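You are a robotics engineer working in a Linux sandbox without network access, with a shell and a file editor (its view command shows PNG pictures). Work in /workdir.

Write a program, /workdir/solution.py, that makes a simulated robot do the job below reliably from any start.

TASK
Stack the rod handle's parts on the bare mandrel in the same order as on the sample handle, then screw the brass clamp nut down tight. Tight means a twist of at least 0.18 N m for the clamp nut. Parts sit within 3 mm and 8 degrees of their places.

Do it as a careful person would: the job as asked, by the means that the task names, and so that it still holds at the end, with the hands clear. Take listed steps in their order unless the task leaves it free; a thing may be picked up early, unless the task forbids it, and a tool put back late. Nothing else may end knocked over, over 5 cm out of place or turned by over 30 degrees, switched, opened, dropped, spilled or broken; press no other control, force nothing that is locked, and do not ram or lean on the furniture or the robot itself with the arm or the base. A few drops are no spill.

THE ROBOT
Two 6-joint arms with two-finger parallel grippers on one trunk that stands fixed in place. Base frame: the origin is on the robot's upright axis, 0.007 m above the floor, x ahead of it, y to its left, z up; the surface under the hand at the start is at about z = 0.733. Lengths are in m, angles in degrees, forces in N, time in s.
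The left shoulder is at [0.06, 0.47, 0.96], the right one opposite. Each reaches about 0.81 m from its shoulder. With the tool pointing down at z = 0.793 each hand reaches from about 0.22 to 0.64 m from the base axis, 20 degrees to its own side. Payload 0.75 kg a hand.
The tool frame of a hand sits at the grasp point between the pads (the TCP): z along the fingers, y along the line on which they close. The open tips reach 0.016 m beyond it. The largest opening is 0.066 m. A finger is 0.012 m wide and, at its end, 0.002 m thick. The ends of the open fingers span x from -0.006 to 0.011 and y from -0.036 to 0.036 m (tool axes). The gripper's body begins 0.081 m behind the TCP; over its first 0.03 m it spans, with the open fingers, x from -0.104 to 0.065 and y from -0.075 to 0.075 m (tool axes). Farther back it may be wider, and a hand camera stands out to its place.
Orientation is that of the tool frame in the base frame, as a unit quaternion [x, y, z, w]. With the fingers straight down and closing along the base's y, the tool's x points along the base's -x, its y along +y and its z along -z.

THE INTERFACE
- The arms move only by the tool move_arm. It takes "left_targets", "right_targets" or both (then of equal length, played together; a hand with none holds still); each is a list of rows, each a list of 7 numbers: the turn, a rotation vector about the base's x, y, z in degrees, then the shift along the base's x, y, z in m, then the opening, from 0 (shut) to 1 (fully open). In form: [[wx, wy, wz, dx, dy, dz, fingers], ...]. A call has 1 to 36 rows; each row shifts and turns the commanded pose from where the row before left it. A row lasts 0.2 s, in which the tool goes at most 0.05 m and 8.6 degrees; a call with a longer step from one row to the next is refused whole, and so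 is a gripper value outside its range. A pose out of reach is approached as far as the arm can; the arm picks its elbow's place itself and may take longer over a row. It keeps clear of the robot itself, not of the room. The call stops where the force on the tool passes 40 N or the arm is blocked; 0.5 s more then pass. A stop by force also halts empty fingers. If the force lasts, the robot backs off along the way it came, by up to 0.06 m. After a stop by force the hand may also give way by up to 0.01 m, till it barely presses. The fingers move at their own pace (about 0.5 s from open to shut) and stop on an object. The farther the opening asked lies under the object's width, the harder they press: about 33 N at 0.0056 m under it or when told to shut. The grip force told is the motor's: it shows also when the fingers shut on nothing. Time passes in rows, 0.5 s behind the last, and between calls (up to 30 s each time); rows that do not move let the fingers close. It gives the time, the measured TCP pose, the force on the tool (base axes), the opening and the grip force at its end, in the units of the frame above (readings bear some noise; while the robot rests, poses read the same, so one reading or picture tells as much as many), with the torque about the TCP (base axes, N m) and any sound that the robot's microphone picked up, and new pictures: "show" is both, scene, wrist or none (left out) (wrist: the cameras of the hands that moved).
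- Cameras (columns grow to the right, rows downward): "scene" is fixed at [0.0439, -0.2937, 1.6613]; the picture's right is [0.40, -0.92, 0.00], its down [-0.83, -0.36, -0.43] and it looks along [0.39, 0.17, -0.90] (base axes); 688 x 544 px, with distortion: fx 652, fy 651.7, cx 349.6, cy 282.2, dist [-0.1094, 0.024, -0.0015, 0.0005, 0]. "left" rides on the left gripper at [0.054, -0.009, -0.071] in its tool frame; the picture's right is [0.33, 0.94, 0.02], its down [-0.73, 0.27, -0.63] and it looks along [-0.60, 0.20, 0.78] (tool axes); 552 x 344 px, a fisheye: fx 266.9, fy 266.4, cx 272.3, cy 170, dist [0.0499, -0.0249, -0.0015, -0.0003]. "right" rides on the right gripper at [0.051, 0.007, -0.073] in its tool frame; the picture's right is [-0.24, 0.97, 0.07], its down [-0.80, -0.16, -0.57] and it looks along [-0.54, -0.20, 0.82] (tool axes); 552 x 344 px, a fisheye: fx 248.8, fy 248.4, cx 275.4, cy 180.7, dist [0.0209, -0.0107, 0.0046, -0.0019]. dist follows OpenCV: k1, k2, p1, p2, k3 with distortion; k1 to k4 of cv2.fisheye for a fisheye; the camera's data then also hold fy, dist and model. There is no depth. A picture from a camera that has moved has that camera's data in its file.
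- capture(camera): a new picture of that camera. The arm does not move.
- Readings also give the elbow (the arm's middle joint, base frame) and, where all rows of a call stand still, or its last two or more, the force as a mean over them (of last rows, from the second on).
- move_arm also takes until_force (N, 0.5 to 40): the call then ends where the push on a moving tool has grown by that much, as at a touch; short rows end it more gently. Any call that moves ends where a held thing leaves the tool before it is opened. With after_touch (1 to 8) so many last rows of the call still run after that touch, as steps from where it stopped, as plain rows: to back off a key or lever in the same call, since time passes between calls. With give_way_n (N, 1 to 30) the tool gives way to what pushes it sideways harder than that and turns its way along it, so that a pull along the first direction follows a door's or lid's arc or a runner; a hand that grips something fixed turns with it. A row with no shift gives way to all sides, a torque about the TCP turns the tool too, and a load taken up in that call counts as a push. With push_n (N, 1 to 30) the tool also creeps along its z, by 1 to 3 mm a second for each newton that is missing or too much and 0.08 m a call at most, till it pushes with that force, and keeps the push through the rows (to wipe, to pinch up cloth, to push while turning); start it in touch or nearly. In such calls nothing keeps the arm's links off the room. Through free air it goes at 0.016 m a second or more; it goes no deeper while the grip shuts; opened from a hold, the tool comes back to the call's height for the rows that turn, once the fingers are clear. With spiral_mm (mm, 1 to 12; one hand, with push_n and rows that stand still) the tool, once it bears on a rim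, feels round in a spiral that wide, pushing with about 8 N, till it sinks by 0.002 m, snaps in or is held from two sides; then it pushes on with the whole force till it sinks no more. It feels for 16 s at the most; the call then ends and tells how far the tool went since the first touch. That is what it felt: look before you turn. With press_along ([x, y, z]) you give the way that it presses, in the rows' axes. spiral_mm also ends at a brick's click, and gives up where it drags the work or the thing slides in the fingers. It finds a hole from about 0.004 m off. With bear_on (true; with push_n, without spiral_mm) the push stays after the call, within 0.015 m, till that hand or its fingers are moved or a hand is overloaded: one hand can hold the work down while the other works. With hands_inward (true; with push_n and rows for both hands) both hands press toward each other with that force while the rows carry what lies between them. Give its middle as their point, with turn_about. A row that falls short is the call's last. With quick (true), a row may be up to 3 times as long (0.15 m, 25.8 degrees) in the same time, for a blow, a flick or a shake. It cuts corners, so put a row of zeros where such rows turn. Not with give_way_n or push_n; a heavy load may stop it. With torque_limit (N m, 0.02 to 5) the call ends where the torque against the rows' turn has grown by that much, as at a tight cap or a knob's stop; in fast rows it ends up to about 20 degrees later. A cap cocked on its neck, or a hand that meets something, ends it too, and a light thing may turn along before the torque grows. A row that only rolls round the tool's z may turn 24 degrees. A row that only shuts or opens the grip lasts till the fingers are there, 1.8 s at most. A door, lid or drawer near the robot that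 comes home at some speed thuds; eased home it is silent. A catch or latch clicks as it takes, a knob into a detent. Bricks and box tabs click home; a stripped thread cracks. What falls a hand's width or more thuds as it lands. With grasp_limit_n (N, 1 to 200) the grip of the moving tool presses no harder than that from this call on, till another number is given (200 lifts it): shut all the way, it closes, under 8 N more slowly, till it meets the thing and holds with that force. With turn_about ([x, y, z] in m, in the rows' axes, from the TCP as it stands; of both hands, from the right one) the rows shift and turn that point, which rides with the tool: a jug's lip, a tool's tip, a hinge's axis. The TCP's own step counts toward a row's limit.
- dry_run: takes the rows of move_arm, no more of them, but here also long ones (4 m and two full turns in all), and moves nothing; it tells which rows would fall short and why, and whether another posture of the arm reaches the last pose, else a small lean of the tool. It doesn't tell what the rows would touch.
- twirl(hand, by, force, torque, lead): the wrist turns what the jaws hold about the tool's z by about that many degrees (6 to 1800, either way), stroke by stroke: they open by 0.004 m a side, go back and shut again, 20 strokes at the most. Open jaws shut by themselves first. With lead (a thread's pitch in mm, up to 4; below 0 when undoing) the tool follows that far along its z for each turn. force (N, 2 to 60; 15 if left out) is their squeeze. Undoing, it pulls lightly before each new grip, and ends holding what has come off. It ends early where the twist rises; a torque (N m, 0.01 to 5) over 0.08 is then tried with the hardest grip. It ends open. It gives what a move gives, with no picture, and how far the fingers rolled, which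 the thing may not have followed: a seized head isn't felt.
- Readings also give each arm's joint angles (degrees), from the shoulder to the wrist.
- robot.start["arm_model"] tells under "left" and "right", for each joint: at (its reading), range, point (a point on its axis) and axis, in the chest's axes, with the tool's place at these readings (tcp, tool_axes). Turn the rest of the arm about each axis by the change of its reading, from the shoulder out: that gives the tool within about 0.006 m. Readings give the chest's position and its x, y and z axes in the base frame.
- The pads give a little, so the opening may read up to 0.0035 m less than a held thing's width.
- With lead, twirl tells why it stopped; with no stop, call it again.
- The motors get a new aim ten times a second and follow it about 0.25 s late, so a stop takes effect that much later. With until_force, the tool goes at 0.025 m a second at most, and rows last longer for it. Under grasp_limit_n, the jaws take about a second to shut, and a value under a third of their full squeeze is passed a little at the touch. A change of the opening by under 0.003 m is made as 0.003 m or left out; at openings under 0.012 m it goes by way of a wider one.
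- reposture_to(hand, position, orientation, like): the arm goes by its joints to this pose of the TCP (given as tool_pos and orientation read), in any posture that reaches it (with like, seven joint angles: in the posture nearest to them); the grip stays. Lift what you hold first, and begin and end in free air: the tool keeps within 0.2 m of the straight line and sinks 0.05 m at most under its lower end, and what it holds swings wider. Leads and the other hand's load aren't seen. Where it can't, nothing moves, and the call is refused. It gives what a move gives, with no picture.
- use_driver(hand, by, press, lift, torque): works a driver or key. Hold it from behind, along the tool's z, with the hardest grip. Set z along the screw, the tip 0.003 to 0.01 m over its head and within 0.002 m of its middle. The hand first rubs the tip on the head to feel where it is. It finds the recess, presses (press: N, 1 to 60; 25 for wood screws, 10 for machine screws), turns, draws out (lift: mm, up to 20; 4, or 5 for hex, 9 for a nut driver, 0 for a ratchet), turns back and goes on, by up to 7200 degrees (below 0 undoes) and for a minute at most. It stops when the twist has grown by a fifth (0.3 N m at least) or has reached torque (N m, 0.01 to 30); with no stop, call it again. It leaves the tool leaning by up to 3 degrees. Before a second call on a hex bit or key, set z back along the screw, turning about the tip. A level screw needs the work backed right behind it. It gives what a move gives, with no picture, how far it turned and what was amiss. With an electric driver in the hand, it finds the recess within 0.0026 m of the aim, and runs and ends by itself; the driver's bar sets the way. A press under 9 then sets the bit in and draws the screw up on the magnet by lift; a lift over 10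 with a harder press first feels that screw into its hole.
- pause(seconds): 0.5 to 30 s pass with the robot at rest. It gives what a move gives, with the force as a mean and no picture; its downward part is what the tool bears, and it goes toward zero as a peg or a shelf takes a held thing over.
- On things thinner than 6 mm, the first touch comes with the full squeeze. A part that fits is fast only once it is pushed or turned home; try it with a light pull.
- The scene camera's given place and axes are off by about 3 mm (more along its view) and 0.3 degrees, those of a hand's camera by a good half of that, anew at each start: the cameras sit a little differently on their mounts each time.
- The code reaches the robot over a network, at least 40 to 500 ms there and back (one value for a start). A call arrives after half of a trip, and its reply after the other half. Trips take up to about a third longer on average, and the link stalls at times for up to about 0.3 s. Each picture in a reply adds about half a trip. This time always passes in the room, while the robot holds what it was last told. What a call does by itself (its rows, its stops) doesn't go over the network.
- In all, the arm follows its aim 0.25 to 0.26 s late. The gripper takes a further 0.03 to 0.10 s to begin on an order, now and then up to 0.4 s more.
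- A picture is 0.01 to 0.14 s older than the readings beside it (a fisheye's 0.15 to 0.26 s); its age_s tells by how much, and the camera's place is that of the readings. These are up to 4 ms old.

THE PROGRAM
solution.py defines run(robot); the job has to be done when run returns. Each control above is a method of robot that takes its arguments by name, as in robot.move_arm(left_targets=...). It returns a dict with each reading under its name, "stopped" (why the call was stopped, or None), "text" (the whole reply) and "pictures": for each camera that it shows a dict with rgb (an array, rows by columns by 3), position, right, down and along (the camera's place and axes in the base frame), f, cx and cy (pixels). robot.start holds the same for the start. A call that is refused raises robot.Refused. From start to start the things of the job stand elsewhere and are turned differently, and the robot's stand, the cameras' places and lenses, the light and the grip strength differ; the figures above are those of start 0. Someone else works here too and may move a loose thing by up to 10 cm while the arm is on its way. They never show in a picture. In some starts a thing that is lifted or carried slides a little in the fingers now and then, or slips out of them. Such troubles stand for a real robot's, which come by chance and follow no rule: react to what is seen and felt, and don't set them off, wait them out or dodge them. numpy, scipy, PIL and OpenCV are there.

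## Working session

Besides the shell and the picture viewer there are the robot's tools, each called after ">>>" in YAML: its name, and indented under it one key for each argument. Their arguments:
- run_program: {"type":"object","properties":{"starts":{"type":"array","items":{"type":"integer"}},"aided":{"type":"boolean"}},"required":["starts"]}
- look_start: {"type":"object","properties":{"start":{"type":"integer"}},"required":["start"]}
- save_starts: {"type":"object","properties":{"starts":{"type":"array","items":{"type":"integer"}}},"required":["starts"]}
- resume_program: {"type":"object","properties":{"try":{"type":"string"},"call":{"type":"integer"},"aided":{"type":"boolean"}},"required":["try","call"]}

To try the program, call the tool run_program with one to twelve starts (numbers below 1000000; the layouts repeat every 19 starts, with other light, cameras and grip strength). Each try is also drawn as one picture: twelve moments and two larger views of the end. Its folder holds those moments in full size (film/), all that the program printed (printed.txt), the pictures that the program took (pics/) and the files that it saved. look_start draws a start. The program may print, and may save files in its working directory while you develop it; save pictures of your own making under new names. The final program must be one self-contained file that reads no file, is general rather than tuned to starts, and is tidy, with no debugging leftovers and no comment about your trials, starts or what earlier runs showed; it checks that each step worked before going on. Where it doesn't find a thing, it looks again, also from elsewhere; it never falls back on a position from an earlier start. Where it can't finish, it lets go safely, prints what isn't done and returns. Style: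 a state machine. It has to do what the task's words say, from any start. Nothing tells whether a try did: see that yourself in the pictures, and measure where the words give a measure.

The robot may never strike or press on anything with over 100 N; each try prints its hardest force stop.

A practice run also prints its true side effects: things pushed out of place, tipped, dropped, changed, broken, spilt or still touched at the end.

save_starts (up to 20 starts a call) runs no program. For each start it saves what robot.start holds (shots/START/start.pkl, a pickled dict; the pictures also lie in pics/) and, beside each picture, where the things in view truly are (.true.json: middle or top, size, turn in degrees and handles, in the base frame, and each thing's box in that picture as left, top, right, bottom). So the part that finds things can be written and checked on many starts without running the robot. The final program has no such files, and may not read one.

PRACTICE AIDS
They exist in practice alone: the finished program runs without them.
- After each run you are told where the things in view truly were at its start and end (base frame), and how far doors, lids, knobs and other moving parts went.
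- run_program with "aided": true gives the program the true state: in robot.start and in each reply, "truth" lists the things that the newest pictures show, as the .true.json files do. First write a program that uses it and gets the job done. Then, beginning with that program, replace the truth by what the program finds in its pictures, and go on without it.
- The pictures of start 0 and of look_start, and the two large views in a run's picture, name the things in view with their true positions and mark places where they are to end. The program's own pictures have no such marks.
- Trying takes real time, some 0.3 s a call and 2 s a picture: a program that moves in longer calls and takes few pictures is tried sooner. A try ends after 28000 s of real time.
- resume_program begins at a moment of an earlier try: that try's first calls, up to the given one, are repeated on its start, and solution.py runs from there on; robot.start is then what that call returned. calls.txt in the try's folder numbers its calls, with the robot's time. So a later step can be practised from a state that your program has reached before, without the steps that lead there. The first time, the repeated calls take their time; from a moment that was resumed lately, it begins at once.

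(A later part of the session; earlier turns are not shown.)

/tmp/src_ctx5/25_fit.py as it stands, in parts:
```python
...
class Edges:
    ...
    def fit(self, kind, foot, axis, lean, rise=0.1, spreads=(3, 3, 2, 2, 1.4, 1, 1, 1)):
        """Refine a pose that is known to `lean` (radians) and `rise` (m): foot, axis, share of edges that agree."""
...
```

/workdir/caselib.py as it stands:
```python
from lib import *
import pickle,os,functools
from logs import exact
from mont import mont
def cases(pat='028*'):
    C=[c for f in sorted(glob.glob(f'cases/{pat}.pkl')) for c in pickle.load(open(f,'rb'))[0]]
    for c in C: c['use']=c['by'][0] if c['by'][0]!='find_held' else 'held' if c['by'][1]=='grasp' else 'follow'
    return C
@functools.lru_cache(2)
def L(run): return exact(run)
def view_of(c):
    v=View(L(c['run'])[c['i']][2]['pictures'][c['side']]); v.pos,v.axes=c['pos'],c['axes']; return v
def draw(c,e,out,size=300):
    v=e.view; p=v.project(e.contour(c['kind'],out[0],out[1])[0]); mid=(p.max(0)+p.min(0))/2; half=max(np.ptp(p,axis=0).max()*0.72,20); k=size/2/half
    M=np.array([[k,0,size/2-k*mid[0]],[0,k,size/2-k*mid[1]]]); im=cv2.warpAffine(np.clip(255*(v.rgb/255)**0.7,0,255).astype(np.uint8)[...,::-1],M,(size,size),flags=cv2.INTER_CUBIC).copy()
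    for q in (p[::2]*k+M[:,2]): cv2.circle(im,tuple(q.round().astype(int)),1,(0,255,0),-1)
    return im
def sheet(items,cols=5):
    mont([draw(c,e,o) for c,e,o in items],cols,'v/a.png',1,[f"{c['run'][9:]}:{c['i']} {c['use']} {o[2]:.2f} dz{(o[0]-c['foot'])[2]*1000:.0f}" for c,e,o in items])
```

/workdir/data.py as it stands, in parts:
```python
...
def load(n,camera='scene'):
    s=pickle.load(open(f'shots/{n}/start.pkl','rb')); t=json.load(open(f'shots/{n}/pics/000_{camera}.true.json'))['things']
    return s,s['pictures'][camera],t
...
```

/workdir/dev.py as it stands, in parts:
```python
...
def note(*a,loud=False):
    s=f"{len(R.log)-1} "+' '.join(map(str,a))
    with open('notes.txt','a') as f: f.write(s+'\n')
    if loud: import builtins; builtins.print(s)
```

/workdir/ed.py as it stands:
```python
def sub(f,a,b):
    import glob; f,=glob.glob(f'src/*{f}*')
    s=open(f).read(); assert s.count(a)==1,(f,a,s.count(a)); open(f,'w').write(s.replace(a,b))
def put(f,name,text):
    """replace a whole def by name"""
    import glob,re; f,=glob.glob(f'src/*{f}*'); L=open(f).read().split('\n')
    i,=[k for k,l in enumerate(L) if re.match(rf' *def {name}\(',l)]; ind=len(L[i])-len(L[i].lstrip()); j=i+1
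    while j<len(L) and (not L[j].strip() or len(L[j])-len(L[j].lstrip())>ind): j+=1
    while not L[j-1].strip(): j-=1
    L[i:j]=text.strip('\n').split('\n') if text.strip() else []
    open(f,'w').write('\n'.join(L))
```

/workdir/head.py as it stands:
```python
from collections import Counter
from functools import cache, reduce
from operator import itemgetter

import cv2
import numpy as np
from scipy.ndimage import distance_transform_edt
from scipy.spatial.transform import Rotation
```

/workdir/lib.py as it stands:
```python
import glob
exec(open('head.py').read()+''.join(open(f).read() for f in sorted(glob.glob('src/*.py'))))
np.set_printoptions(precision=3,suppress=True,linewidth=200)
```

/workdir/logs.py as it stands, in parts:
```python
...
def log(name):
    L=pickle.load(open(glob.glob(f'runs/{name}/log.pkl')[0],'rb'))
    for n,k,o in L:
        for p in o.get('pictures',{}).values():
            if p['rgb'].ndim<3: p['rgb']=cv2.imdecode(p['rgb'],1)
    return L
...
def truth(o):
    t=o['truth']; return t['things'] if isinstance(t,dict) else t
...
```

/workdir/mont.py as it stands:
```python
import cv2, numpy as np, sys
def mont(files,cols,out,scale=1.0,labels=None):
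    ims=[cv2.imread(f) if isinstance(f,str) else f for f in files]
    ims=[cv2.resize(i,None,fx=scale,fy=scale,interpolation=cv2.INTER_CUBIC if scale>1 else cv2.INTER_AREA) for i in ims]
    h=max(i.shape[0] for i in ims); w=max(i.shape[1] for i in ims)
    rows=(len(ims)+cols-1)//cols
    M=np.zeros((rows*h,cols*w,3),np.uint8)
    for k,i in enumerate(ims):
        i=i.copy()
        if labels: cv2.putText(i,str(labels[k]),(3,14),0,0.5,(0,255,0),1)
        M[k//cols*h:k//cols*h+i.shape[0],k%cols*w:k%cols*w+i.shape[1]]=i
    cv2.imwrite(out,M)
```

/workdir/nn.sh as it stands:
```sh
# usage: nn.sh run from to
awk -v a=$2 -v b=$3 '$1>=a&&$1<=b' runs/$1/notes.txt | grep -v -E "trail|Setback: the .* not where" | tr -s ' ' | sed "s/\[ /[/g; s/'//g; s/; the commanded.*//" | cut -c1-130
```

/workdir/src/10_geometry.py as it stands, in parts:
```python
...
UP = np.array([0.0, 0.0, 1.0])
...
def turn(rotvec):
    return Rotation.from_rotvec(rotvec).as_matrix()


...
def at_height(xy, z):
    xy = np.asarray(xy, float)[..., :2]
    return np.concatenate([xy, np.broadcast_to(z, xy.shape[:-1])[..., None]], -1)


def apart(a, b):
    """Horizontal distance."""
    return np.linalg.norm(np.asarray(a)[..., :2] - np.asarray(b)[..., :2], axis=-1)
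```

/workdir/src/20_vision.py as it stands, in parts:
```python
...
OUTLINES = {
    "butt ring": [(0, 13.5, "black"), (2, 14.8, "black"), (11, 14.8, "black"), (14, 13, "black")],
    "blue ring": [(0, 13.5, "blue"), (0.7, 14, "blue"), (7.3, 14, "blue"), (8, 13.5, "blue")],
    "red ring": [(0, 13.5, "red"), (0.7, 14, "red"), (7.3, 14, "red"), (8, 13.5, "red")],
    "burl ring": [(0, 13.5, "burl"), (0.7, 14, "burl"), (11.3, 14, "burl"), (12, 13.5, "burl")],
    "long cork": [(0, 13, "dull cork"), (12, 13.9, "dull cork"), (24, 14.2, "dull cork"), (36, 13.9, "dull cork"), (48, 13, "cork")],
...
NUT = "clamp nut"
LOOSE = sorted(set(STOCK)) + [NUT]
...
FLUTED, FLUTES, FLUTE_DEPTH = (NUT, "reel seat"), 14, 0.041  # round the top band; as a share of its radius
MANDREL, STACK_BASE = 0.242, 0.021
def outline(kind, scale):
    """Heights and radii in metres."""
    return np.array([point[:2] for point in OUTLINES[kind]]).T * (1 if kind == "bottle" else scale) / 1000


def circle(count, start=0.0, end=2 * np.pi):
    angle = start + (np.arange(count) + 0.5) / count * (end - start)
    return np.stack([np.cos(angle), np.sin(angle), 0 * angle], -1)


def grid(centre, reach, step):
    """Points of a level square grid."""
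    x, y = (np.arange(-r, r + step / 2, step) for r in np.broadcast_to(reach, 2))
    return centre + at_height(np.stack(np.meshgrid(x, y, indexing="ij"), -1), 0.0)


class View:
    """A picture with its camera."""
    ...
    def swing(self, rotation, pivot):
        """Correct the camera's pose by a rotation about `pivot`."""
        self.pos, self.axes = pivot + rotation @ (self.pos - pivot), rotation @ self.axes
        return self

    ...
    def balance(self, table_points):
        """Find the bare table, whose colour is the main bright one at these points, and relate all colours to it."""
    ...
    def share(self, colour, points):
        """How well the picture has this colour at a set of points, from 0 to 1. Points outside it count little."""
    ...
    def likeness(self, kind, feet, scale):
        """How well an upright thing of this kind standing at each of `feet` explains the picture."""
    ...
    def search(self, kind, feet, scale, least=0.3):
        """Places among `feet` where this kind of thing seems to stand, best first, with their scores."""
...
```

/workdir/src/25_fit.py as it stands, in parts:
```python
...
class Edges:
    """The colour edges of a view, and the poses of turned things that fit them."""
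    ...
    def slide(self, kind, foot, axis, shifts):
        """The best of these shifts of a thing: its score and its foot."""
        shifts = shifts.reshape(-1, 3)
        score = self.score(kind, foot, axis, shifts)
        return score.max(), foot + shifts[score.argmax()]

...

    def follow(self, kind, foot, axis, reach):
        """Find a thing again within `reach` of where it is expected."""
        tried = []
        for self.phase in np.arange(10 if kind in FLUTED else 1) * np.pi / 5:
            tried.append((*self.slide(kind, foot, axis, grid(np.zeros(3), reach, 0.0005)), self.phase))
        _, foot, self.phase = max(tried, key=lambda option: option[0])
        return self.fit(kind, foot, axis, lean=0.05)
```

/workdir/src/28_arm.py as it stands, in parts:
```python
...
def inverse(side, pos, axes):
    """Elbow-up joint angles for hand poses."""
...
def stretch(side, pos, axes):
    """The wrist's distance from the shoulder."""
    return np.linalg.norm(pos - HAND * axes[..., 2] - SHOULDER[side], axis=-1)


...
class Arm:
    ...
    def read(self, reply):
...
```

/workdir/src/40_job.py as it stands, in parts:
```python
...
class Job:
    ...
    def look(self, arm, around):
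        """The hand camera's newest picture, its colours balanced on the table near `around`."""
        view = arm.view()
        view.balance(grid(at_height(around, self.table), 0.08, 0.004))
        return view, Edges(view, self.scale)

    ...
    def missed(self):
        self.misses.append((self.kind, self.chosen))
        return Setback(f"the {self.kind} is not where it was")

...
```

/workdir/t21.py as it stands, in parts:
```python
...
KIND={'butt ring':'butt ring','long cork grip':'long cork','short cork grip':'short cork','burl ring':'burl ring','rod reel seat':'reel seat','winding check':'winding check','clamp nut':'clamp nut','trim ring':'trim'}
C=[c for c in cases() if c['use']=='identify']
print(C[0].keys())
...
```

```bash
cd /workdir && python - <<'E'
import re,glob,numpy as np,collections
T=collections.defaultdict(list)
for f in sorted(glob.glob('runs/028*/notes.txt')):
    o=[]
    for l in open(f):
        m=re.match(r'(\d+) (\w+ \w+) (left|right) \[(.*?)\] \[(.*?)\] (\S+) (\S+)',l)
        if m: k=m[2]; me=float(m[6]); me-=me>0.5; o.append(f"{k[:3]}{m[3][0].upper()}{m[5].split()[1][:-1]}:{me*1000:.0f}/{float(m[7])*1000:.0f}")
        if 'put down' in l: o.append('PUT')
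        m=re.match(r'\d+ +touch True (\S+)',l)
        if m: T[k].append(float(m[1]))
    print(f[9:16],*o)
print({k:np.percentile(v,[0,50,100]).round().tolist() for k,v in T.items()})
E
sh nn.sh 028_start7 476 500 | cut -c1-150
```

```text
start1/ butR21:17/29 bluR21:26/34 lonR21:11/24 burR21:23/40 redR21:12/41 reeR21:29/94 bluR21:14/28 shoL30:0/16 PUT shoR21:16/37 burR21:15/25 winR21:24/29 PUT winR21:22/37 claR21:15/50
start10 butR20:24/28 butL20:13/30 PUT butR0:18/21 bluR0:20/24 lonR0:27/38 burR0:17/24 redR0:19/23 reeL0:24/41 PUT reeR0:13/23 bluR20:4/17 PUT PUT bluR0:9/14 shoL20:21/32 PUT shoR0:19/19 burL0:30/49 PUT burR0:19/20 winL0:30/43 PUT winR0:21/21 claL20:12/30 PUT claR0:17/17
start2/ butL0:-3/6 bluR0:18/31 PUT bluL10:-1/16 PUT bluL0:4/10 lonR0:23/30 PUT lonL30:-5/13 PUT lonL10:9/24 PUT lonL0:10/27 PUT lonL0:13/32 burR0:22/38 PUT burR0:22/62 PUT burL30:1/13 PUT burL0:9/21 redL0:-6/-2 reeR0:15/30 PUT reeR30:-1/16 PUT reeL0:13/28 bluR10:-11/8 PUT bluL0:-3/2 shoL0:5/13 burR30:7/28 PUT burL0:7/19 winL0:-3/8 PUT winL0:17/32 claR0:16/47 PUT claR30:2/20 PUT claL0:10/19 claL20:6/35 claL0:9/21 claL20:6/33 claL20:6/38
start3/ butL0:9/21 butR10:19/29 butL20:3/18 butL10:-42/-20 butR10:14/89 butL30:-45/-24 butL20:-65/-41 butL30:-23/-17
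start5/ butR0:16/80 butL2:17/30 butL20:0/14 PUT butR0:16/80 butL2:20/29 bluL2:17/41 lonR10:9/29 PUT lonR0:17/24 PUT lonL20:6/32 PUT lonL2:19/29 burL2:16/31 redR10:27/39 PUT redR10:24/30 PUT redL2:4/20 winL2:10/28 reeR0:16/84 PUT reeL2:15/36 bluL2:16/33 shoL2:22/35 burR0:25/34 PUT burL2:21/33 claR0:24/59 PUT claL2:18/38
start7/ butR14:1/14 bluR14:17/30 lonR14:22/93 burR14:15/28 redR14:21/29 reeR14:17/32 bluR0:10/29 PUT bluR14:21/32 shoR14:18/39 burR14:18/24 winR14:24/39 claR14:22/52 claR14:25/28 PUT claR14:17/38 claR14:3/-41 claR14:3/-41 claR14:17/38 claR20:-25/-18 claR20:-23/-18
start9/ butR0:16/31 butL20:-7/6 PUT butR10:16/29 PUT butR10:8/31 PUT butL0:15/26 bluL0:16/41 lonR30:13/29 PUT lonL0:17/31 burL0:8/20 redR10:20/32 PUT redL0:17/31 reeR0:17/32 reeL30:6/41 reeL0:10/30 reeR30:3/33 reeL30:-48/-21 reeR20:-83/-58 reeL30:-50/-23
{'butt ring': [-5.0, 0.0, 3.0], 'blue ring': [-1.0, 1.0, 8.0], 'long cork': [-4.0, -2.0, 19.0], 'burl ring': [-2.0, 0.0, 4.0], 'red ring': [-2.0, 1.0, 4.0], 'reel seat': [-3.0, 0.0, 5.0], 'short cork': [-2.0, -0.0, 2.0], 'winding check': [-4.0, -0.0, 1.0], 'clamp nut': [-1.0, 1.0, 10.0]}
476 part [7.8 -0.7 -122.9] dz -5 [-1.2 -0.4] 0.8 0.95 {}
477 part [1.8 -2.8 -34.8] dz -1 [-1.2 0.3] 0.93 0.95 {}
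485 touch True 1.0 [-0.2 -0.6 0.9] 0.94
485 off [-0.8 0.5 -1.5] 0.7
486 held [2.7 -0.7 0.5] [0.3 -0.3] 0.96 0.026
487 Setback: stopped in row 4 (right hand): the held thing left the tool
491 clamp nut right [377.7 -122.5] [38. 14.] 0.025 0.028
492 part [3. -4.5 -126.4] dz -8 [-0.4 -1.3] 0.72 0.94 {}
493 part [-0.1 -2.3 -38.3] dz -7 [0.2 -0.6] 0.84 0.95 {}
499 touch True 7.0 [-0.5 0.8 0.9] 0.78
499 off [-6.3 1.2 -1.5] 1.7
```

```bash
cd /workdir && grep -l "left the tool" runs/*/*.txt | head; grep -h "left the tool" runs/*/calls.txt | head -5; grep -c SLID runs/028*/notes.txt; grep -h -B1 SLID runs/028*/notes.txt | head -30; ls runs/028_start7; tail -5 runs/028_start7/printed.txt | cut -c1-300
```

```text
runs/008_start8/printed.txt
runs/020_start0/notes.txt
runs/020_start0/printed.txt
runs/028_start5/notes.txt
runs/028_start5/printed.txt
runs/028_start7/notes.txt
runs/028_start7/printed.txt
runs/028_start1/notes.txt:11
runs/028_start10/notes.txt:0
runs/028_start2/notes.txt:0
runs/028_start3/notes.txt:0
runs/028_start5/notes.txt:2
runs/028_start7/notes.txt:6
runs/028_start9/notes.txt:0
195    held [10.   0.3 -2.4] [-2.4 -2.5] 0.6 0.023
195    SLID [-0.6 -0.9  0.6]
--
391    held [ 0.9  1.  -1.1] [-1.5 -1.3] 0.63 0.0208
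391    SLID [ 1.9  1.2 -4.5]
392    held [-1.5 -0.6  4. ] [-6.2 -3.5] 0.6 0.0208
392    SLID [-2.4 -1.6  5.1]
--
399    held [ 0.4  0.9 -0.9] [-1.2 -3.7] 0.57 0.0208
399    SLID [ 1.9  1.4 -4.9]
400    held [-1.9 -0.4  3.8] [-5.2 -4.4] 0.61 0.0208
400    SLID [-2.3 -1.2  4.7]
--
407    held [ 0.7  0.9 -1.2] [-2.6 -3.2] 0.6 0.0208
407    SLID [ 2.6  1.3 -5. ]
408    held [-1.8 -0.3  3.9] [-5.3 -4.3] 0.54 0.0208
408    SLID [-2.5 -1.2  5.1]
--
416    held [ 0.8  0.7 -2.9] [-5.3 -5.6] 0.55 0.0208
416    SLID [ 2.6  1.  -6.8]
417    held [-1.1  0.2  2.3] [-7.7 -7.9] 0.57 0.0208
417    SLID [-2.  -0.5  5.2]
--
450    held [0.1 0.  3.2] [-4. -5.] 0.59 0.0211
450    SLID [-4.8 -1.2  7.3]
--
470    held [ 1.5  0.6 -0.7] [-4.7 -6.5] 0.51 0.0211
470    SLID [-0.9  0.   0. ]
--
101    held [-1.2 -0.3  1.6] [ 4.7 -2. ] 0.76 0.0266
calls.txt
film
film.png
job.pkl
log.pkl
notes.txt
pics
printed.txt
solution.py
633 Setback: stopped in row 8 (right hand): the held thing left the tool; the commanded pose is now the
642 Setback: stopped in row 4 (right hand): the force on the tool passed its limit at 43 N (the reading
648 Setback: stopped in row 4 (right hand): the force on the tool passed its limit at 49 N (the reading
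651 Not done: still to be put on the mandrel: clamp nut
651 Not done: the nut is not tight.
```

```bash
cd /workdir && cat logs.py show.py | head -40; python - <<'E'
from logs import *
L=log('028_start7')
for i in range(485,490):
    n,k,o=L[i]; print(i,n,{a:(len(b) if isinstance(b,list) else b) for a,b in k.items()},o.get('time_s'),o.get('right_tool_pos'),o.get('right_grip_width'),o.get('right_finger_force'),[l for l in o['text'].split('\n') if not l.startswith(('left','right','chest','time_s'))][:3])
for i in (486,491):
    print([t for t in truth(L[i][2]) if t['name']=='clamp nut'])
E
```

```text
import pickle,glob
import cv2
def log(name):
    L=pickle.load(open(glob.glob(f'runs/{name}/log.pkl')[0],'rb'))
    for n,k,o in L:
        for p in o.get('pictures',{}).values():
            if p['rgb'].ndim<3: p['rgb']=cv2.imdecode(p['rgb'],1)
    return L
def pics(L,cams=('left','right')):
    return [(i,c,p,o) for i,(n,k,o) in enumerate(L) if i for c,p in o.get('pictures',{}).items() if c in cams]
def truth(o):
    t=o['truth']; return t['things'] if isinstance(t,dict) else t
import numpy as np
from scipy.spatial.transform import Rotation as _R
def tipof(o,c): return np.array(o[c+'_tool_pos'])+0.016*_R.from_quat(o[c+'_orientation']).as_matrix()[:,2]
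def nearest(o,c): return min((t for t in truth(o) if 'size' in t),key=lambda t:np.linalg.norm((t['centre']-tipof(o,c))[:2]))
def exact(name):
    """log with the lossless pictures"""
    import os
    L=pickle.load(open(f'runs/{name}/log.pkl','rb'))
    for c in ('scene','left','right'):
        fs=sorted(glob.glob(f'runs/{name}/pics/*_{c}.png'),key=lambda f:int(os.path.basename(f).split('_')[0]))
        ps=[o['pictures'][c] for n,k,o in L if c in o.get('pictures',{})]
        if len(fs)!=len(ps): print('count',c,len(fs),len(ps))
        for j,p in enumerate(ps): p['rgb']=np.ascontiguousarray(cv2.imread(fs[j])[...,::-1]) if j<len(fs) else cv2.imdecode(p['rgb'],1)
    return L
import sys
from logs import *; from mont import mont
# show.py scale cols run:i,j,k ...
ims=[];lab=[]
for a in sys.argv[3:]:
    n,ix=a.split(':'); L=pickle.load(open(f'runs/{n}/log.pkl','rb'))
    for i in map(int,ix.split(',')):
        while not L[i][2].get('pictures'): i-=1
        p=list(L[i][2]['pictures'].values())[0]; ims.append(cv2.imdecode(p['rgb'],1)[...,::-1]); lab.append(f'{n[4:]} {i}')
mont(ims,int(sys.argv[2]),'v/a.png',float(sys.argv[1]),lab)
485 move_arm {'right_targets': 3, 'show': 'wrist'} 815.5 [0.3193, -0.1119, 0.763] 0.0433 0.0 []
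486 move_arm {'right_targets': 3, 'show': 'wrist', 'grasp_limit_n': 60} 817.2 [0.3194, -0.1121, 0.763] 0.026 28.0 []
487 move_arm {'right_targets': 4} 819.5 [0.319, -0.1128, 0.8347] 0.0 22.0 ['stopped in row 4 (right hand): the held thing left the tool; the commanded pose is now the measured one']
488 move_arm {'right_targets': 3} 821.1 [0.3188, -0.1129, 0.8347] 0.0399 0.1 []
489 move_arm {'right_targets': 4} 822.6 [0.3196, -0.1125, 0.8903] 0.0399 0.1 []
[{'name': 'clamp nut', 'centre': [0.317, -0.107, 0.752], 'size': [0.028, 0.028, 0.014], 'yaw': 165.0, 'tilt': 0, 'foot_top_z': [0.744, 0.759]}]
[{'name': 'clamp nut', 'centre': [0.381, -0.121, 0.752], 'size': [0.028, 0.028, 0.014], 'yaw': -5.0, 'tilt': 180, 'foot_top_z': [0.744, 0.759]}]
```

```bash
cd /workdir && grep -B3 -A4 "left the tool" runs/020_start0/notes.txt runs/028_start5/notes.txt | cut -c6-140; grep -B8 "^633" runs/028_start7/notes.txt | cut -c1-140;  grep -B2 -A2 "left the tool" runs/008_start8/printed.txt | cut -c1-200; grep -h SLID runs/028_start[57]/notes.txt
```

```text
020_start0/notes.txt-27    touch [-0.6 -1.7 -3. ] 5.4
020_start0/notes.txt-28    held [ 0.1 -0.8 10. ] [-0.  -1.5] 0.72 0.0243
020_start0/notes.txt-29    put down [ 270. -400.] [118.  30.]
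020_start0/notes.txt:30 HALTED put_down stopped in row 17 (right hand): the held thing left the tool; the commanded pose is now the mea

028_start5/notes.txt-906    nut [-6.2 -3.  -6.5] [ 4.  -5.9  2. ] 0.88
028_start5/notes.txt-907    nut [ 1.2  2.9 -7. ] [8.5 1.3 3.5] 0.78
028_start5/notes.txt-908 centre [ 6.4 -2.4 -6.7]
028_start5/notes.txt:910     stopped in row 17 (left hand): the held thing left the tool; the commanded pose is now the measured one 55
028_start5/notes.txt:910 Setback: stopped in row 17 (left hand): the held thing left the tool; the commanded pose is now the
028_start5/notes.txt-915    tip [ 3.6  0.5 -0. ] [ 1.3 -1.9 -0. ] False
028_start5/notes.txt-915    nut [-1.1  2.1 -7.5] [  4.4   1.4 -67.2] 0.93
028_start5/notes.txt-917    nut [-1.5  1.9 -7.2] [-0.8  2.7  6.5] 0.81
028_start5/notes.txt-920    nut [-2.9  1.2 -7.8] [-2.8 -0.5  6.9] 0.83
613    SLID [ 1.6 -0.4  4.1]
613    tip [0.2 0.2 0. ] [ 0.4 -0.  -0. ] False
623    trail [-2.5  1.2  5.9] [-0.4 -0.5  5.6] [-0.6 -0.5  0.2]
623    STOPPED [-0.1 -0.6 -0.9] drop 1.4
624    held [ 5.7 -0.9 12.4] [-1.7 -1.6] 0.76 0.026
624    tip [-0.  0. -0.] [-0.6 -0.6 -0. ] False
632    trail [-1.2  0.1  4.6] [-0.7  0.9 -0.3]
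632    STOPPED [-1.5  0.5  0.3] drop 1.0
633 Setback: stopped in row 8 (right hand): the held thing left the tool; the commanded pose is now the
2 left asked [0. 0. 0.] went [0.7 2.8 1.7] at [0.3887 0.0812 0.976 ] tilt [  -0.5    1.2 -108.7] F [-1.9, 5.5, -5.5] M [-0.08, -0.4, 0.08] w 0.023 27.1 t 45.3 None
   part [0.387, 0.075, 0.965] yaw 142.0 tilt 2 [0.958, 0.973] stand [0.391, 0.076, 0.852] 86.0 2 [0.737, 0.966] []
3 left asked [0. 0. 0.] went [0.5 1.5 2.8] at [0.3892 0.0827 0.9788] tilt [  -1.3    1.3 -132.6] F [-2.2, 4.2, -3.4] M [-0.11, -0.13, -0.01] w 0.0 20.0 t 47.2 stopped in row 3 (left hand): the held th
   part [0.382, 0.068, 0.966] yaw 155.0 tilt 4 [0.958, 0.975] stand [0.388, 0.072, 0.853] 86.0 4 [0.736, 0.969] ['stopped in row 3 (left hand): the held thing left the tool; the commanded pose is now 
['fingers rolled: 0.0', 'strokes: 0', 'stopped: the jaws are shut, and hold nothing'] 49.7 [0.3892 0.0827 0.9788] [0.916, 0.402, -0.009, -0.009] [49.4, 32.9, 0.0, 57.3, 0.6, 91.1, -83.3] 0.0 11.993548
   part [0.382, 0.068, 0.966] yaw 155.0 tilt 4 [0.958, 0.975] stand [0.388, 0.072, 0.853] 86.0 4 [0.736, 0.969]
101    SLID [ 1.8 -1.  -1.9]
479    SLID [-0.   0.8  0.9]
79    SLID [-0.9 -0.3  0.2]
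440    SLID [1.3 0.1 0.2]
527    SLID [-10.1   1.5  10.2]
541    SLID [ 7.4 -0.8 -8.9]
605    SLID [0.1 0.1 1.5]
613    SLID [ 1.6 -0.4  4.1]
```

```bash
cd /workdir && export OMP_NUM_THREADS=1 && python - <<'E'
from ed import *
put('job','identify','''
    def mistaken(self, view, foot):
        """Whether another kind of part, at the distance at which it looks as wide, explains the picture clearly better."""
        z, r = outline(self.kind, self.scale)
        sight, merit = (foot + z[-1] * UP - view.pos) / (r[-1] + r.max()), {}
        for kind in LOOSE:
            z, r = outline(kind, self.scale)
            foot = view.pos + sight * (r[-1] + r.max()) - z[-1] * UP
            merit[kind] = view.likeness(kind, foot[None], self.scale)[0] * np.exp(-((foot[2] - self.table) / 0.025) ** 2)
        note("      kinds", {k[:4]: round(float(v), 2) for k, v in merit.items() if v > 0.2})
        return max(merit.values()) > max(merit[self.kind], 0.15) + 0.22

    def identify(self, arm, near, reach):
        """Look for the wanted part on the table near `near`. Returns the view, the part's foot and its axis."""
        view, edges = self.look(arm, near)
        found = view.search(self.kind, grid(near, reach, 0.002), self.scale, 0.1)
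        for _, foot in sorted(found, key=lambda f: apart(f[1], near) - 0.05 * f[0]) + [(0, near)]:
            foot, axis, agree = edges.follow(self.kind, foot, UP, 0.008)
            like = view.likeness(self.kind, foot[None], self.scale)[0]
            note("   part", (foot - arm.pos) * 1000, "dz", round((foot[2] - self.table) * 1000), np.degrees(axis[:2]), round(agree, 2), round(like, 2))
            if agree > 0.45 and agree + like > 0.8 and abs(foot[2] - self.table) < 0.025 and not self.mistaken(view, foot):
                return view, foot, axis
        raise self.missed()
''')
put('fit','follow','''
    def follow(self, kind, foot, axis, reach):
        """Find a thing again within `reach` of where it is expected."""
        tried = []
        for nearer in (0, 0.05, -0.05):
            start, slid = foot + nearer * (self.view.pos - foot), []
            for self.phase in np.arange(10 if kind in FLUTED else 1) * np.pi / 5:
                slid.append((*self.slide(kind, start, axis, grid(np.zeros(3), reach, 0.0005)), self.phase))
            _, start, self.phase = max(slid, key=first)
            tried.append(self.fit(kind, start, axis, lean=0.05))
            if tried[-1][2] > 0.65:
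                break
        return max(tried, key=itemgetter(2))
''')
E
cat > t23.py <<'E'
from caselib import *
import lib
from multiprocessing import Pool
lib.note=lambda *a,**k:0
C=cases()
class J(Job):
    def __init__(s): pass
def one(c):
    v=view_of(c); e=Edges(v,c['scale']); f,a,g=e.follow(c['kind'],c['foot'],c['axis'],c['reach']); mis=None; wrong=[]
    if c['use']=='identify':
        v.balance(grid(at_height(c['foot'],c['table']),0.08,0.004)); j=J(); j.kind,j.scale,j.table=c['kind'],c['scale'],c['table']; mis=j.mistaken(v,f)
        if g>0.7 and not mis:
          for j.kind in {'butt ring':['reel seat','burl ring'],'reel seat':['butt ring'],'long cork':['short cork'],'short cork':['long cork',NUT],'burl ring':[NUT,'butt ring','short cork'],NUT:['short cork','burl ring']}.get(c['kind'],[]):
            for _,p in v.search(j.kind,grid(c['foot'],0.03,0.002),j.scale,0.1)[:1]+[(0,c['foot'])]:
                p,_,gg=e.follow(j.kind,p,UP,0.008)
                if gg>0.45 and gg+v.likeness(j.kind,p[None],j.scale)[0]>0.8 and abs(p[2]-j.table)<0.025 and not j.mistaken(v,p) and apart(p,f)<0.025: wrong.append(j.kind); break
    return g,mis,wrong,(f-c['foot'])[2]*1000
R=Pool(2).map(one,C,chunksize=20); D={}
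for c,(g,mis,wrong,dz) in zip(C,R):
    D.setdefault(c['use'],{}).setdefault(c['kind'][:4],[]).append(g)
    if mis or wrong or g<0.55 and c['use']!='identify': print(c['run'][9:],c['i'],c['use'][:4],c['kind'][:4],round(g,2),'MIS' if mis else '',*[w[:4] for w in wrong],end=' | ')
print()
for u in D: print(u,{k:np.percentile(v,[10,50]).round(2).tolist() for k,v in D[u].items()})
E
time python t23.py
```

```text
1 184 iden reel 0.72  butt | 1 460 foll wind 0.52  | 10 23 iden butt 1.0  reel | 10 30 iden butt 0.9  reel | 10 59 iden butt 1.0  reel | 10 203 iden burl 1.0  clam | 10 443 iden shor 0.78  long | 10 485 iden shor 0.98  long | 2 16 iden butt 0.93  reel | 2 205 iden long 0.92  shor | 2 206 iden long 0.94  shor | 2 235 iden long 0.91  shor | 2 268 iden long 0.96 MIS | 2 269 iden long 0.86  shor | 2 272 gras long 0.3  | 2 273 held long 0.42  | 2 275 foll long 0.34  | 2 283 foll long 0.38  | 2 291 foll long 0.38  | 2 308 foll long 0.37  | 2 318 foll long 0.28  | 2 339 iden long 0.9  shor | 2 340 iden long 0.95  shor | 2 553 iden reel 0.73  butt | 2 554 iden reel 0.72  butt | 2 741 iden shor 0.9  long | 2 742 iden shor 0.92  long | 2 1262 find clam 0.21  | 3 23 iden butt 0.96  reel | 3 29 iden butt 0.8 MIS | 5 17 iden butt 0.79 MIS | 5 18 iden butt 0.64 MIS | 5 18 iden butt 0.63 MIS | 5 23 iden butt 0.93  reel | 5 58 iden butt 0.8 MIS | 5 59 iden butt 0.61 MIS | 5 59 iden butt 0.61 MIS | 5 64 iden butt 1.0  reel | 5 501 iden reel 0.79  butt | 5 534 iden reel 0.76  butt | 5 535 iden reel 0.71  butt | 5 1211 find clam 0.0  | 7 19 iden butt 1.0  reel | 7 255 iden reel 0.74  butt | 7 527 foll clam 0.38  | 7 541 foll clam 0.43  | 9 118 iden butt 1.0  reel | 9 183 iden butt 0.94  reel | 9 440 iden reel 0.77  butt | 
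identify {'butt': [0.11, 0.63], 'blue': [0.85, 0.93], 'long': [0.89, 0.95], 'burl': [0.93, 1.0], 'red ': [0.88, 0.94], 'reel': [0.1, 0.68], 'shor': [0.84, 0.94], 'wind': [0.72, 0.76], 'clam': [0.55, 0.84]}
grasp {'butt': [0.73, 0.81], 'blue': [0.86, 0.9], 'long': [0.74, 0.89], 'burl': [0.9, 0.99], 'red ': [0.88, 0.91], 'reel': [0.57, 0.65], 'shor': [0.83, 0.9], 'wind': [0.66, 0.74], 'clam': [0.71, 0.93]}
held {'butt': [0.76, 0.81], 'blue': [0.81, 0.87], 'long': [0.7, 0.82], 'burl': [0.8, 0.85], 'red ': [0.81, 0.87], 'reel': [0.6, 0.64], 'shor': [0.82, 0.85], 'wind': [0.64, 0.72], 'clam': [0.78, 0.92]}
follow {'butt': [0.75, 0.83], 'blue': [0.78, 0.87], 'long': [0.37, 0.81], 'burl': [0.8, 0.84], 'red ': [0.78, 0.83], 'reel': [0.61, 0.71], 'shor': [0.84, 0.91], 'wind': [0.57, 0.76], 'clam': [0.53, 0.8]}
find_nut {'clam': [0.79, 0.87]}
real	2m6.232s
user	3m53.302s
sys	0m6.930s
```

```bash
cd /workdir && python - <<'E'
import re,glob,numpy as np,collections
for f in sorted(glob.glob('runs/028*/notes.txt')):
    L=open(f).read().split('\n'); o=[]
    for i,l in enumerate(L):
        m=re.match(r'\d+ +touch True (\S+)',l)
        if m and ' part ' in L[i-1]: d=int(re.search(r'dz (\S+)',L[i-1])[1]); o.append(f"{d}/{d+float(m[1]):.0f}")
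    print(f[9:16],*o)
E
```

```text
start1/ 0/-1 -5/1 3/1 -5/-5 -5/-4 -3/-2 -3/-2 -5/-4 4/2 1/1 -2/-5 3/1 -2/-1
start10 -1/2 4/2 -2/1 3/1 2/1 0/1 -4/1 0/1 -2/0 0/1 -1/1 3/1 -3/0 1/2 -1/0 5/1 -3/2 -2/1
start2/ -1/-4 -6/-6 -2/1 -4/-3 -2/-6 3/3 -2/-4 -23/-4 -3/-5 -4/-6 -4/-6 1/3 -4/-4 -3/-2 -3/-6 -9/-9 -3/-4 -6/-7 -3/-2 -2/-4 -5/-5 -3/-4 -3/-4 -5/-4 -6/-6 -8/-7 -7/-3
start3/
start5/ 0/2 0/0 -4/0 4/2 2/-0 2/4 -1/0 -2/0 1/1 -2/-1 -2/2 0/1 1/1 -3/1 -3/0 0/0 1/0 -2/0 -1/0 -9/0
start7/ 4/3 -2/-1 3/1 0/0 -1/0 -2/-0 -1/-0 -6/2 3/2 1/1 5/1 -1/0 -7/0 -5/3 -5/2
start9/ 3/6 9/4 7/3 4/4 1/4 10/8 4/4 1/3 6/4 0/3 6/3
```

```bash
cd /workdir && grep -c "   tip .*False" runs/028*/notes.txt | tr '\n' ' '; grep "   tip .*True" runs/028*/notes.txt | head; grep -h -E "^[0-9]+ +(STOPPED|IN) " runs/028*/notes.txt | awk '{printf "%s", substr($2,1,1)}'; echo; grep -h "   top " runs/028*/notes.txt | awk '{printf "%s/%s ", $3,$4}'
```

```text
runs/028_start1/notes.txt:33 runs/028_start10/notes.txt:33 runs/028_start2/notes.txt:34 runs/028_start3/notes.txt:0 runs/028_start5/notes.txt:33 runs/028_start7/notes.txt:38 runs/028_start9/notes.txt:13 runs/028_start1/notes.txt:181    tip [-0.7 -1.6 -0. ] [-0.7 -1.6 -0. ] True
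runs/028_start1/notes.txt:363    tip [ 0.6 -0.1  0. ] [ 0.6 -0.1  0. ] True
SIIISIIIISISIIIIISSSIISSIIIISSSISISIISSSIIISIISSSSISIISIISIISSIISSIISSSIISISSIIIIIISISSSSSSISISISISIISISIISSSSSSISSIIII
0.0/0.6 0.0/0.96 0.88/0.0 0.0/0.81 0.11/0.83 0.02/0.87 0.05/0.85 0.79/0.05 0.0/0.72 0.0/0.76 0.26/0.36 0.01/0.97 0.0/0.95 0.0/0.74 0.0/0.88 0.06/0.63 0.04/0.91 0.06/0.88 0.0/0.56 0.0/0.64 0.0/0.8 0.0/0.39 0.09/0.93 0.0/0.88 0.0/0.82 0.01/0.79 0.04/0.76 0.02/0.88 0.01/0.81 0.0/0.76 0.01/0.8 0.0/0.93 0.0/0.92 0.11/0.97 0.0/0.93 0.0/0.81 0.81/0.0 0.04/0.85 0.03/0.76 0.79/0.81 0.03/0.74 0.0/0.76 0.0/0.91 0.0/0.58 0.05/0.95 0.0/0.96 0.0/0.84 0.0/0.86 0.07/0.88 0.01/0.84 0.79/0.26 0.0/0.8 0.0/0.74 0.12/0.5 0.13/0.97 0.0/0.8 0.0/0.84 0.0/0.82 0.06/0.85 
```

```bash
cd /workdir && export OMP_NUM_THREADS=1 && cat > t24.py <<'E'
from caselib import *
import re
for f in sorted(glob.glob('cases/028*.pkl')):
    run=f[6:-4]; C,S=pickle.load(open(f,'rb')); N=open(f'runs/{run}/notes.txt').read().split('\n'); o=[]; o2=[]
    tips=[int(l.split()[0]) for l in N if '   tip [' in l]
    for (i,name),s in S.items():
        if name!='release': continue
        w=s['worker']
        def vw(j):
            r=L(run)[j][2]; R=Rotation.from_quat(r[w+'_orientation']).as_matrix(); return View(r['pictures'][w]).swing(s['plumb'],np.array(r[w+'_tool_pos'])+0.016*R[:,2])
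        v=vw(max(t for t in tips if t<i)); e=Edges(v,s['scale'])
        sc=[e.slide('tip',s['tip']+d,UP,grid(np.zeros(3),0.0015,0.0003))[0] for d in [0,*circle(8)*0.02]]
        o.append(f"{sc[0]*100:.0f}/{max(sc[1:])*100:.0f}")
        v=vw(min(t for t in tips if t>i)); v.balance(grid(at_height(s['tip'],s['table']),0.08,0.004))
        s2=[x for (k,n),x in S.items() if k>i][0]; tip,rod=s2['tip'],s['rod']; h=lambda P:STACK_BASE*s['scale']+sum(outline(k,s['scale'])[0][-1] for k in P)
        def top(k,z): return v.share(OUTLINES[k][-1][2],tip+rod*(z/rod[2]-1)+circle(12)*0.009)
        P=s['stacked']; k=s['kind']; old=top(P[-1] if P else 'stand',h(P)); new=top(k,h(P+[k])); hk=outline(k,s['scale'])[0][-1]
        if old>0.2:
            r=[e.follow(k,tip-d*UP,UP,0.003) for d in (0.02,)]
            o2.append(f"{k} {old:.2f} {new:.2f} hang {max(top(k,z) for z in np.linspace(h(P+[k]),rod[2]+hk,25)):.2f} {[((x[0]-tip)*1000).round().tolist()+[round(x[2],2)] for x in r]}")
    print(run,*o); print(*o2,sep='\n')
E
python t24.py
```

```text
028_start1 58/27 57/28 55/30 63/29 60/34 56/32 61/24 62/31 56/32 56/28 55/31 53/28 56/31 59/27 60/29
long cork 0.88 0.00 hang 0.77 [[8.0, -3.0, -30.0, 0.3]]
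short cork 0.79 0.05 hang 0.84 [[9.0, 17.0, -48.0, 0.28]]
winding check 0.74 0.20 hang 0.52 [[-11.0, -10.0, -3.0, 0.41]]
winding check 0.72 0.19 hang 0.51 [[-10.0, -8.0, -4.0, 0.4]]
winding check 0.73 0.18 hang 0.58 [[-9.0, -7.0, -4.0, 0.47]]
winding check 0.75 0.22 hang 0.61 [[-9.0, -7.0, -7.0, 0.47]]
clamp nut 0.26 0.36 hang 0.36 [[-6.0, -7.0, -3.0, 0.31]]
028_start10 68/23 64/28 67/36 67/28 68/32 65/32 68/32 67/50 68/29 79/21 64/26

028_start2 43/24 40/26 41/23 43/20 38/25 43/40 40/26 41/27 44/22 58/28 35/27

028_start3

028_start5 60/31 59/23 64/10 64/19 74/20 61/39 64/15 60/21 68/27 63/17 76/22
burl ring 0.81 0.00 hang 0.95 [[4.0, -2.0, -42.0, 0.23]]
reel seat 0.79 0.81 hang 0.81 [[5.0, 4.0, -26.0, 0.17]]
028_start7 76/33 77/38 74/38 74/33 70/37 76/35 74/40 81/42 74/31 74/34
blue ring 0.79 0.26 hang 0.91 [[4.0, 5.0, -33.0, 0.28]]
028_start9 28/22 29/23 28/26 29/18 29/21
```

```bash
cd /workdir && grep -B3 -A2 "out of reach" runs/028_start10/notes.txt | cut -c1-120; python - <<'E'
import pickle,numpy as np
L=pickle.load(open('runs/028_start10/log.pkl','rb'))
for i,(n,k,o) in enumerate(L):
    if 'out of reach' in o.get('text',''):
        print(i,[l for l in o['text'].split('\n') if 'reach' in l],L[i-1][2]['right_joint angles'],o['right_joint angles'],len(k['right_targets']))
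E
grep -n "WRIST_BEND" runs/028_start10/solution.py
```

```text
377       off [ 0.2 -1.5 -2.1] 5.8
378    held [1.1 0.7 2.8] [0.5 0.6] 0.79 0.0259
379    put down [290. -60.] [-89.  20.]
381 Setback: out of reach
381    put down [290. -60.] [-29.  16.]
398 blue ring right [285.2 -70.7] [51.  0.] 0.009 0.014
381 ['right hand out of reach, approached as far as the arm can: row 12 (row 12: joint 5 at its end (1 is at the shoulder); short by 0.029 m and 6.0 degrees)'] [75.1, 25.7, 0.0, 51.4, -23.5, 101.6, 83.4] [66.3, 41.9, 0.0, 23.5, -14.8, 126.1, 147.5] 20
470:WRIST_BEND = np.radians(123)
512:    while inverse(side, pos, axes)[4] > WRIST_BEND:
```

```bash
cd /workdir && python - <<'E'
from lib import *
import pickle
L=pickle.load(open('runs/028_start10/log.pkl','rb'))
S=pickle.load(open('cases/028_start10.pkl','rb'))[1]
a=S[379,'put_down']['arms']['right']; R=a['aim_axes']; p=a['aim']-0.016*R[:,2]
for i in (380,381):
    for j,r in enumerate(L[i][1]['right_targets']):
        R=turn(np.radians(r[:3]))@R; p=p+r[3:6]
        if i==381 and j<15 or j==35: print(i,j+1,np.degrees(inverse('right',p+0.016*R[:,2],R)).round(),p,round(stretch('right',p+0.016*R[:,2],R),3))
print(L[381][2]['right_tool_pos'],L[381][2]['stopped'])
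E
```

```text
380 36 [ 75.  24.  55. -23. 100.  84.] [ 0.259 -0.034  1.086] 0.563
381 1 [ 74.  26.  51. -23. 103.  90.] [ 0.262 -0.036  1.086] 0.569
381 2 [ 74.  28.  48. -23. 106.  95.] [ 0.264 -0.037  1.086] 0.575
381 3 [ 73.  30.  44. -23. 110. 101.] [ 0.267 -0.039  1.086] 0.581
381 4 [ 73.  33.  40. -23. 114. 106.] [ 0.269 -0.041  1.086] 0.587
381 5 [ 72.  35.  35. -22. 117. 111.] [ 0.272 -0.042  1.086] 0.592
381 6 [ 71.  37.  32. -22. 120. 117.] [ 0.275 -0.044  1.086] 0.596
381 7 [ 70.  37.  32. -21. 120. 123.] [ 0.277 -0.047  1.086] 0.596
381 8 [ 69.  37.  32. -19. 120. 129.] [ 0.28  -0.049  1.086] 0.596
381 9 [ 68.  37.  32. -18. 121. 136.] [ 0.283 -0.051  1.086] 0.596
381 10 [ 67.  36.  32. -16. 121. 142.] [ 0.285 -0.054  1.087] 0.596
381 11 [ 66.  36.  32. -14. 121. 149.] [ 0.288 -0.056  1.087] 0.596
381 12 [ 66.  41.  32. -13. 123. 150.] [ 0.289 -0.055  1.046] 0.596
381 13 [ 66.  39.  44. -12. 114. 152.] [ 0.289 -0.055  1.006] 0.581
381 14 [ 66.  38.  53. -11. 106. 154.] [ 0.289 -0.055  0.966] 0.566
381 15 [ 66.  39.  59. -11.  99. 155.] [ 0.289 -0.055  0.926] 0.553
[0.2882, -0.0512, 1.0777] None
```

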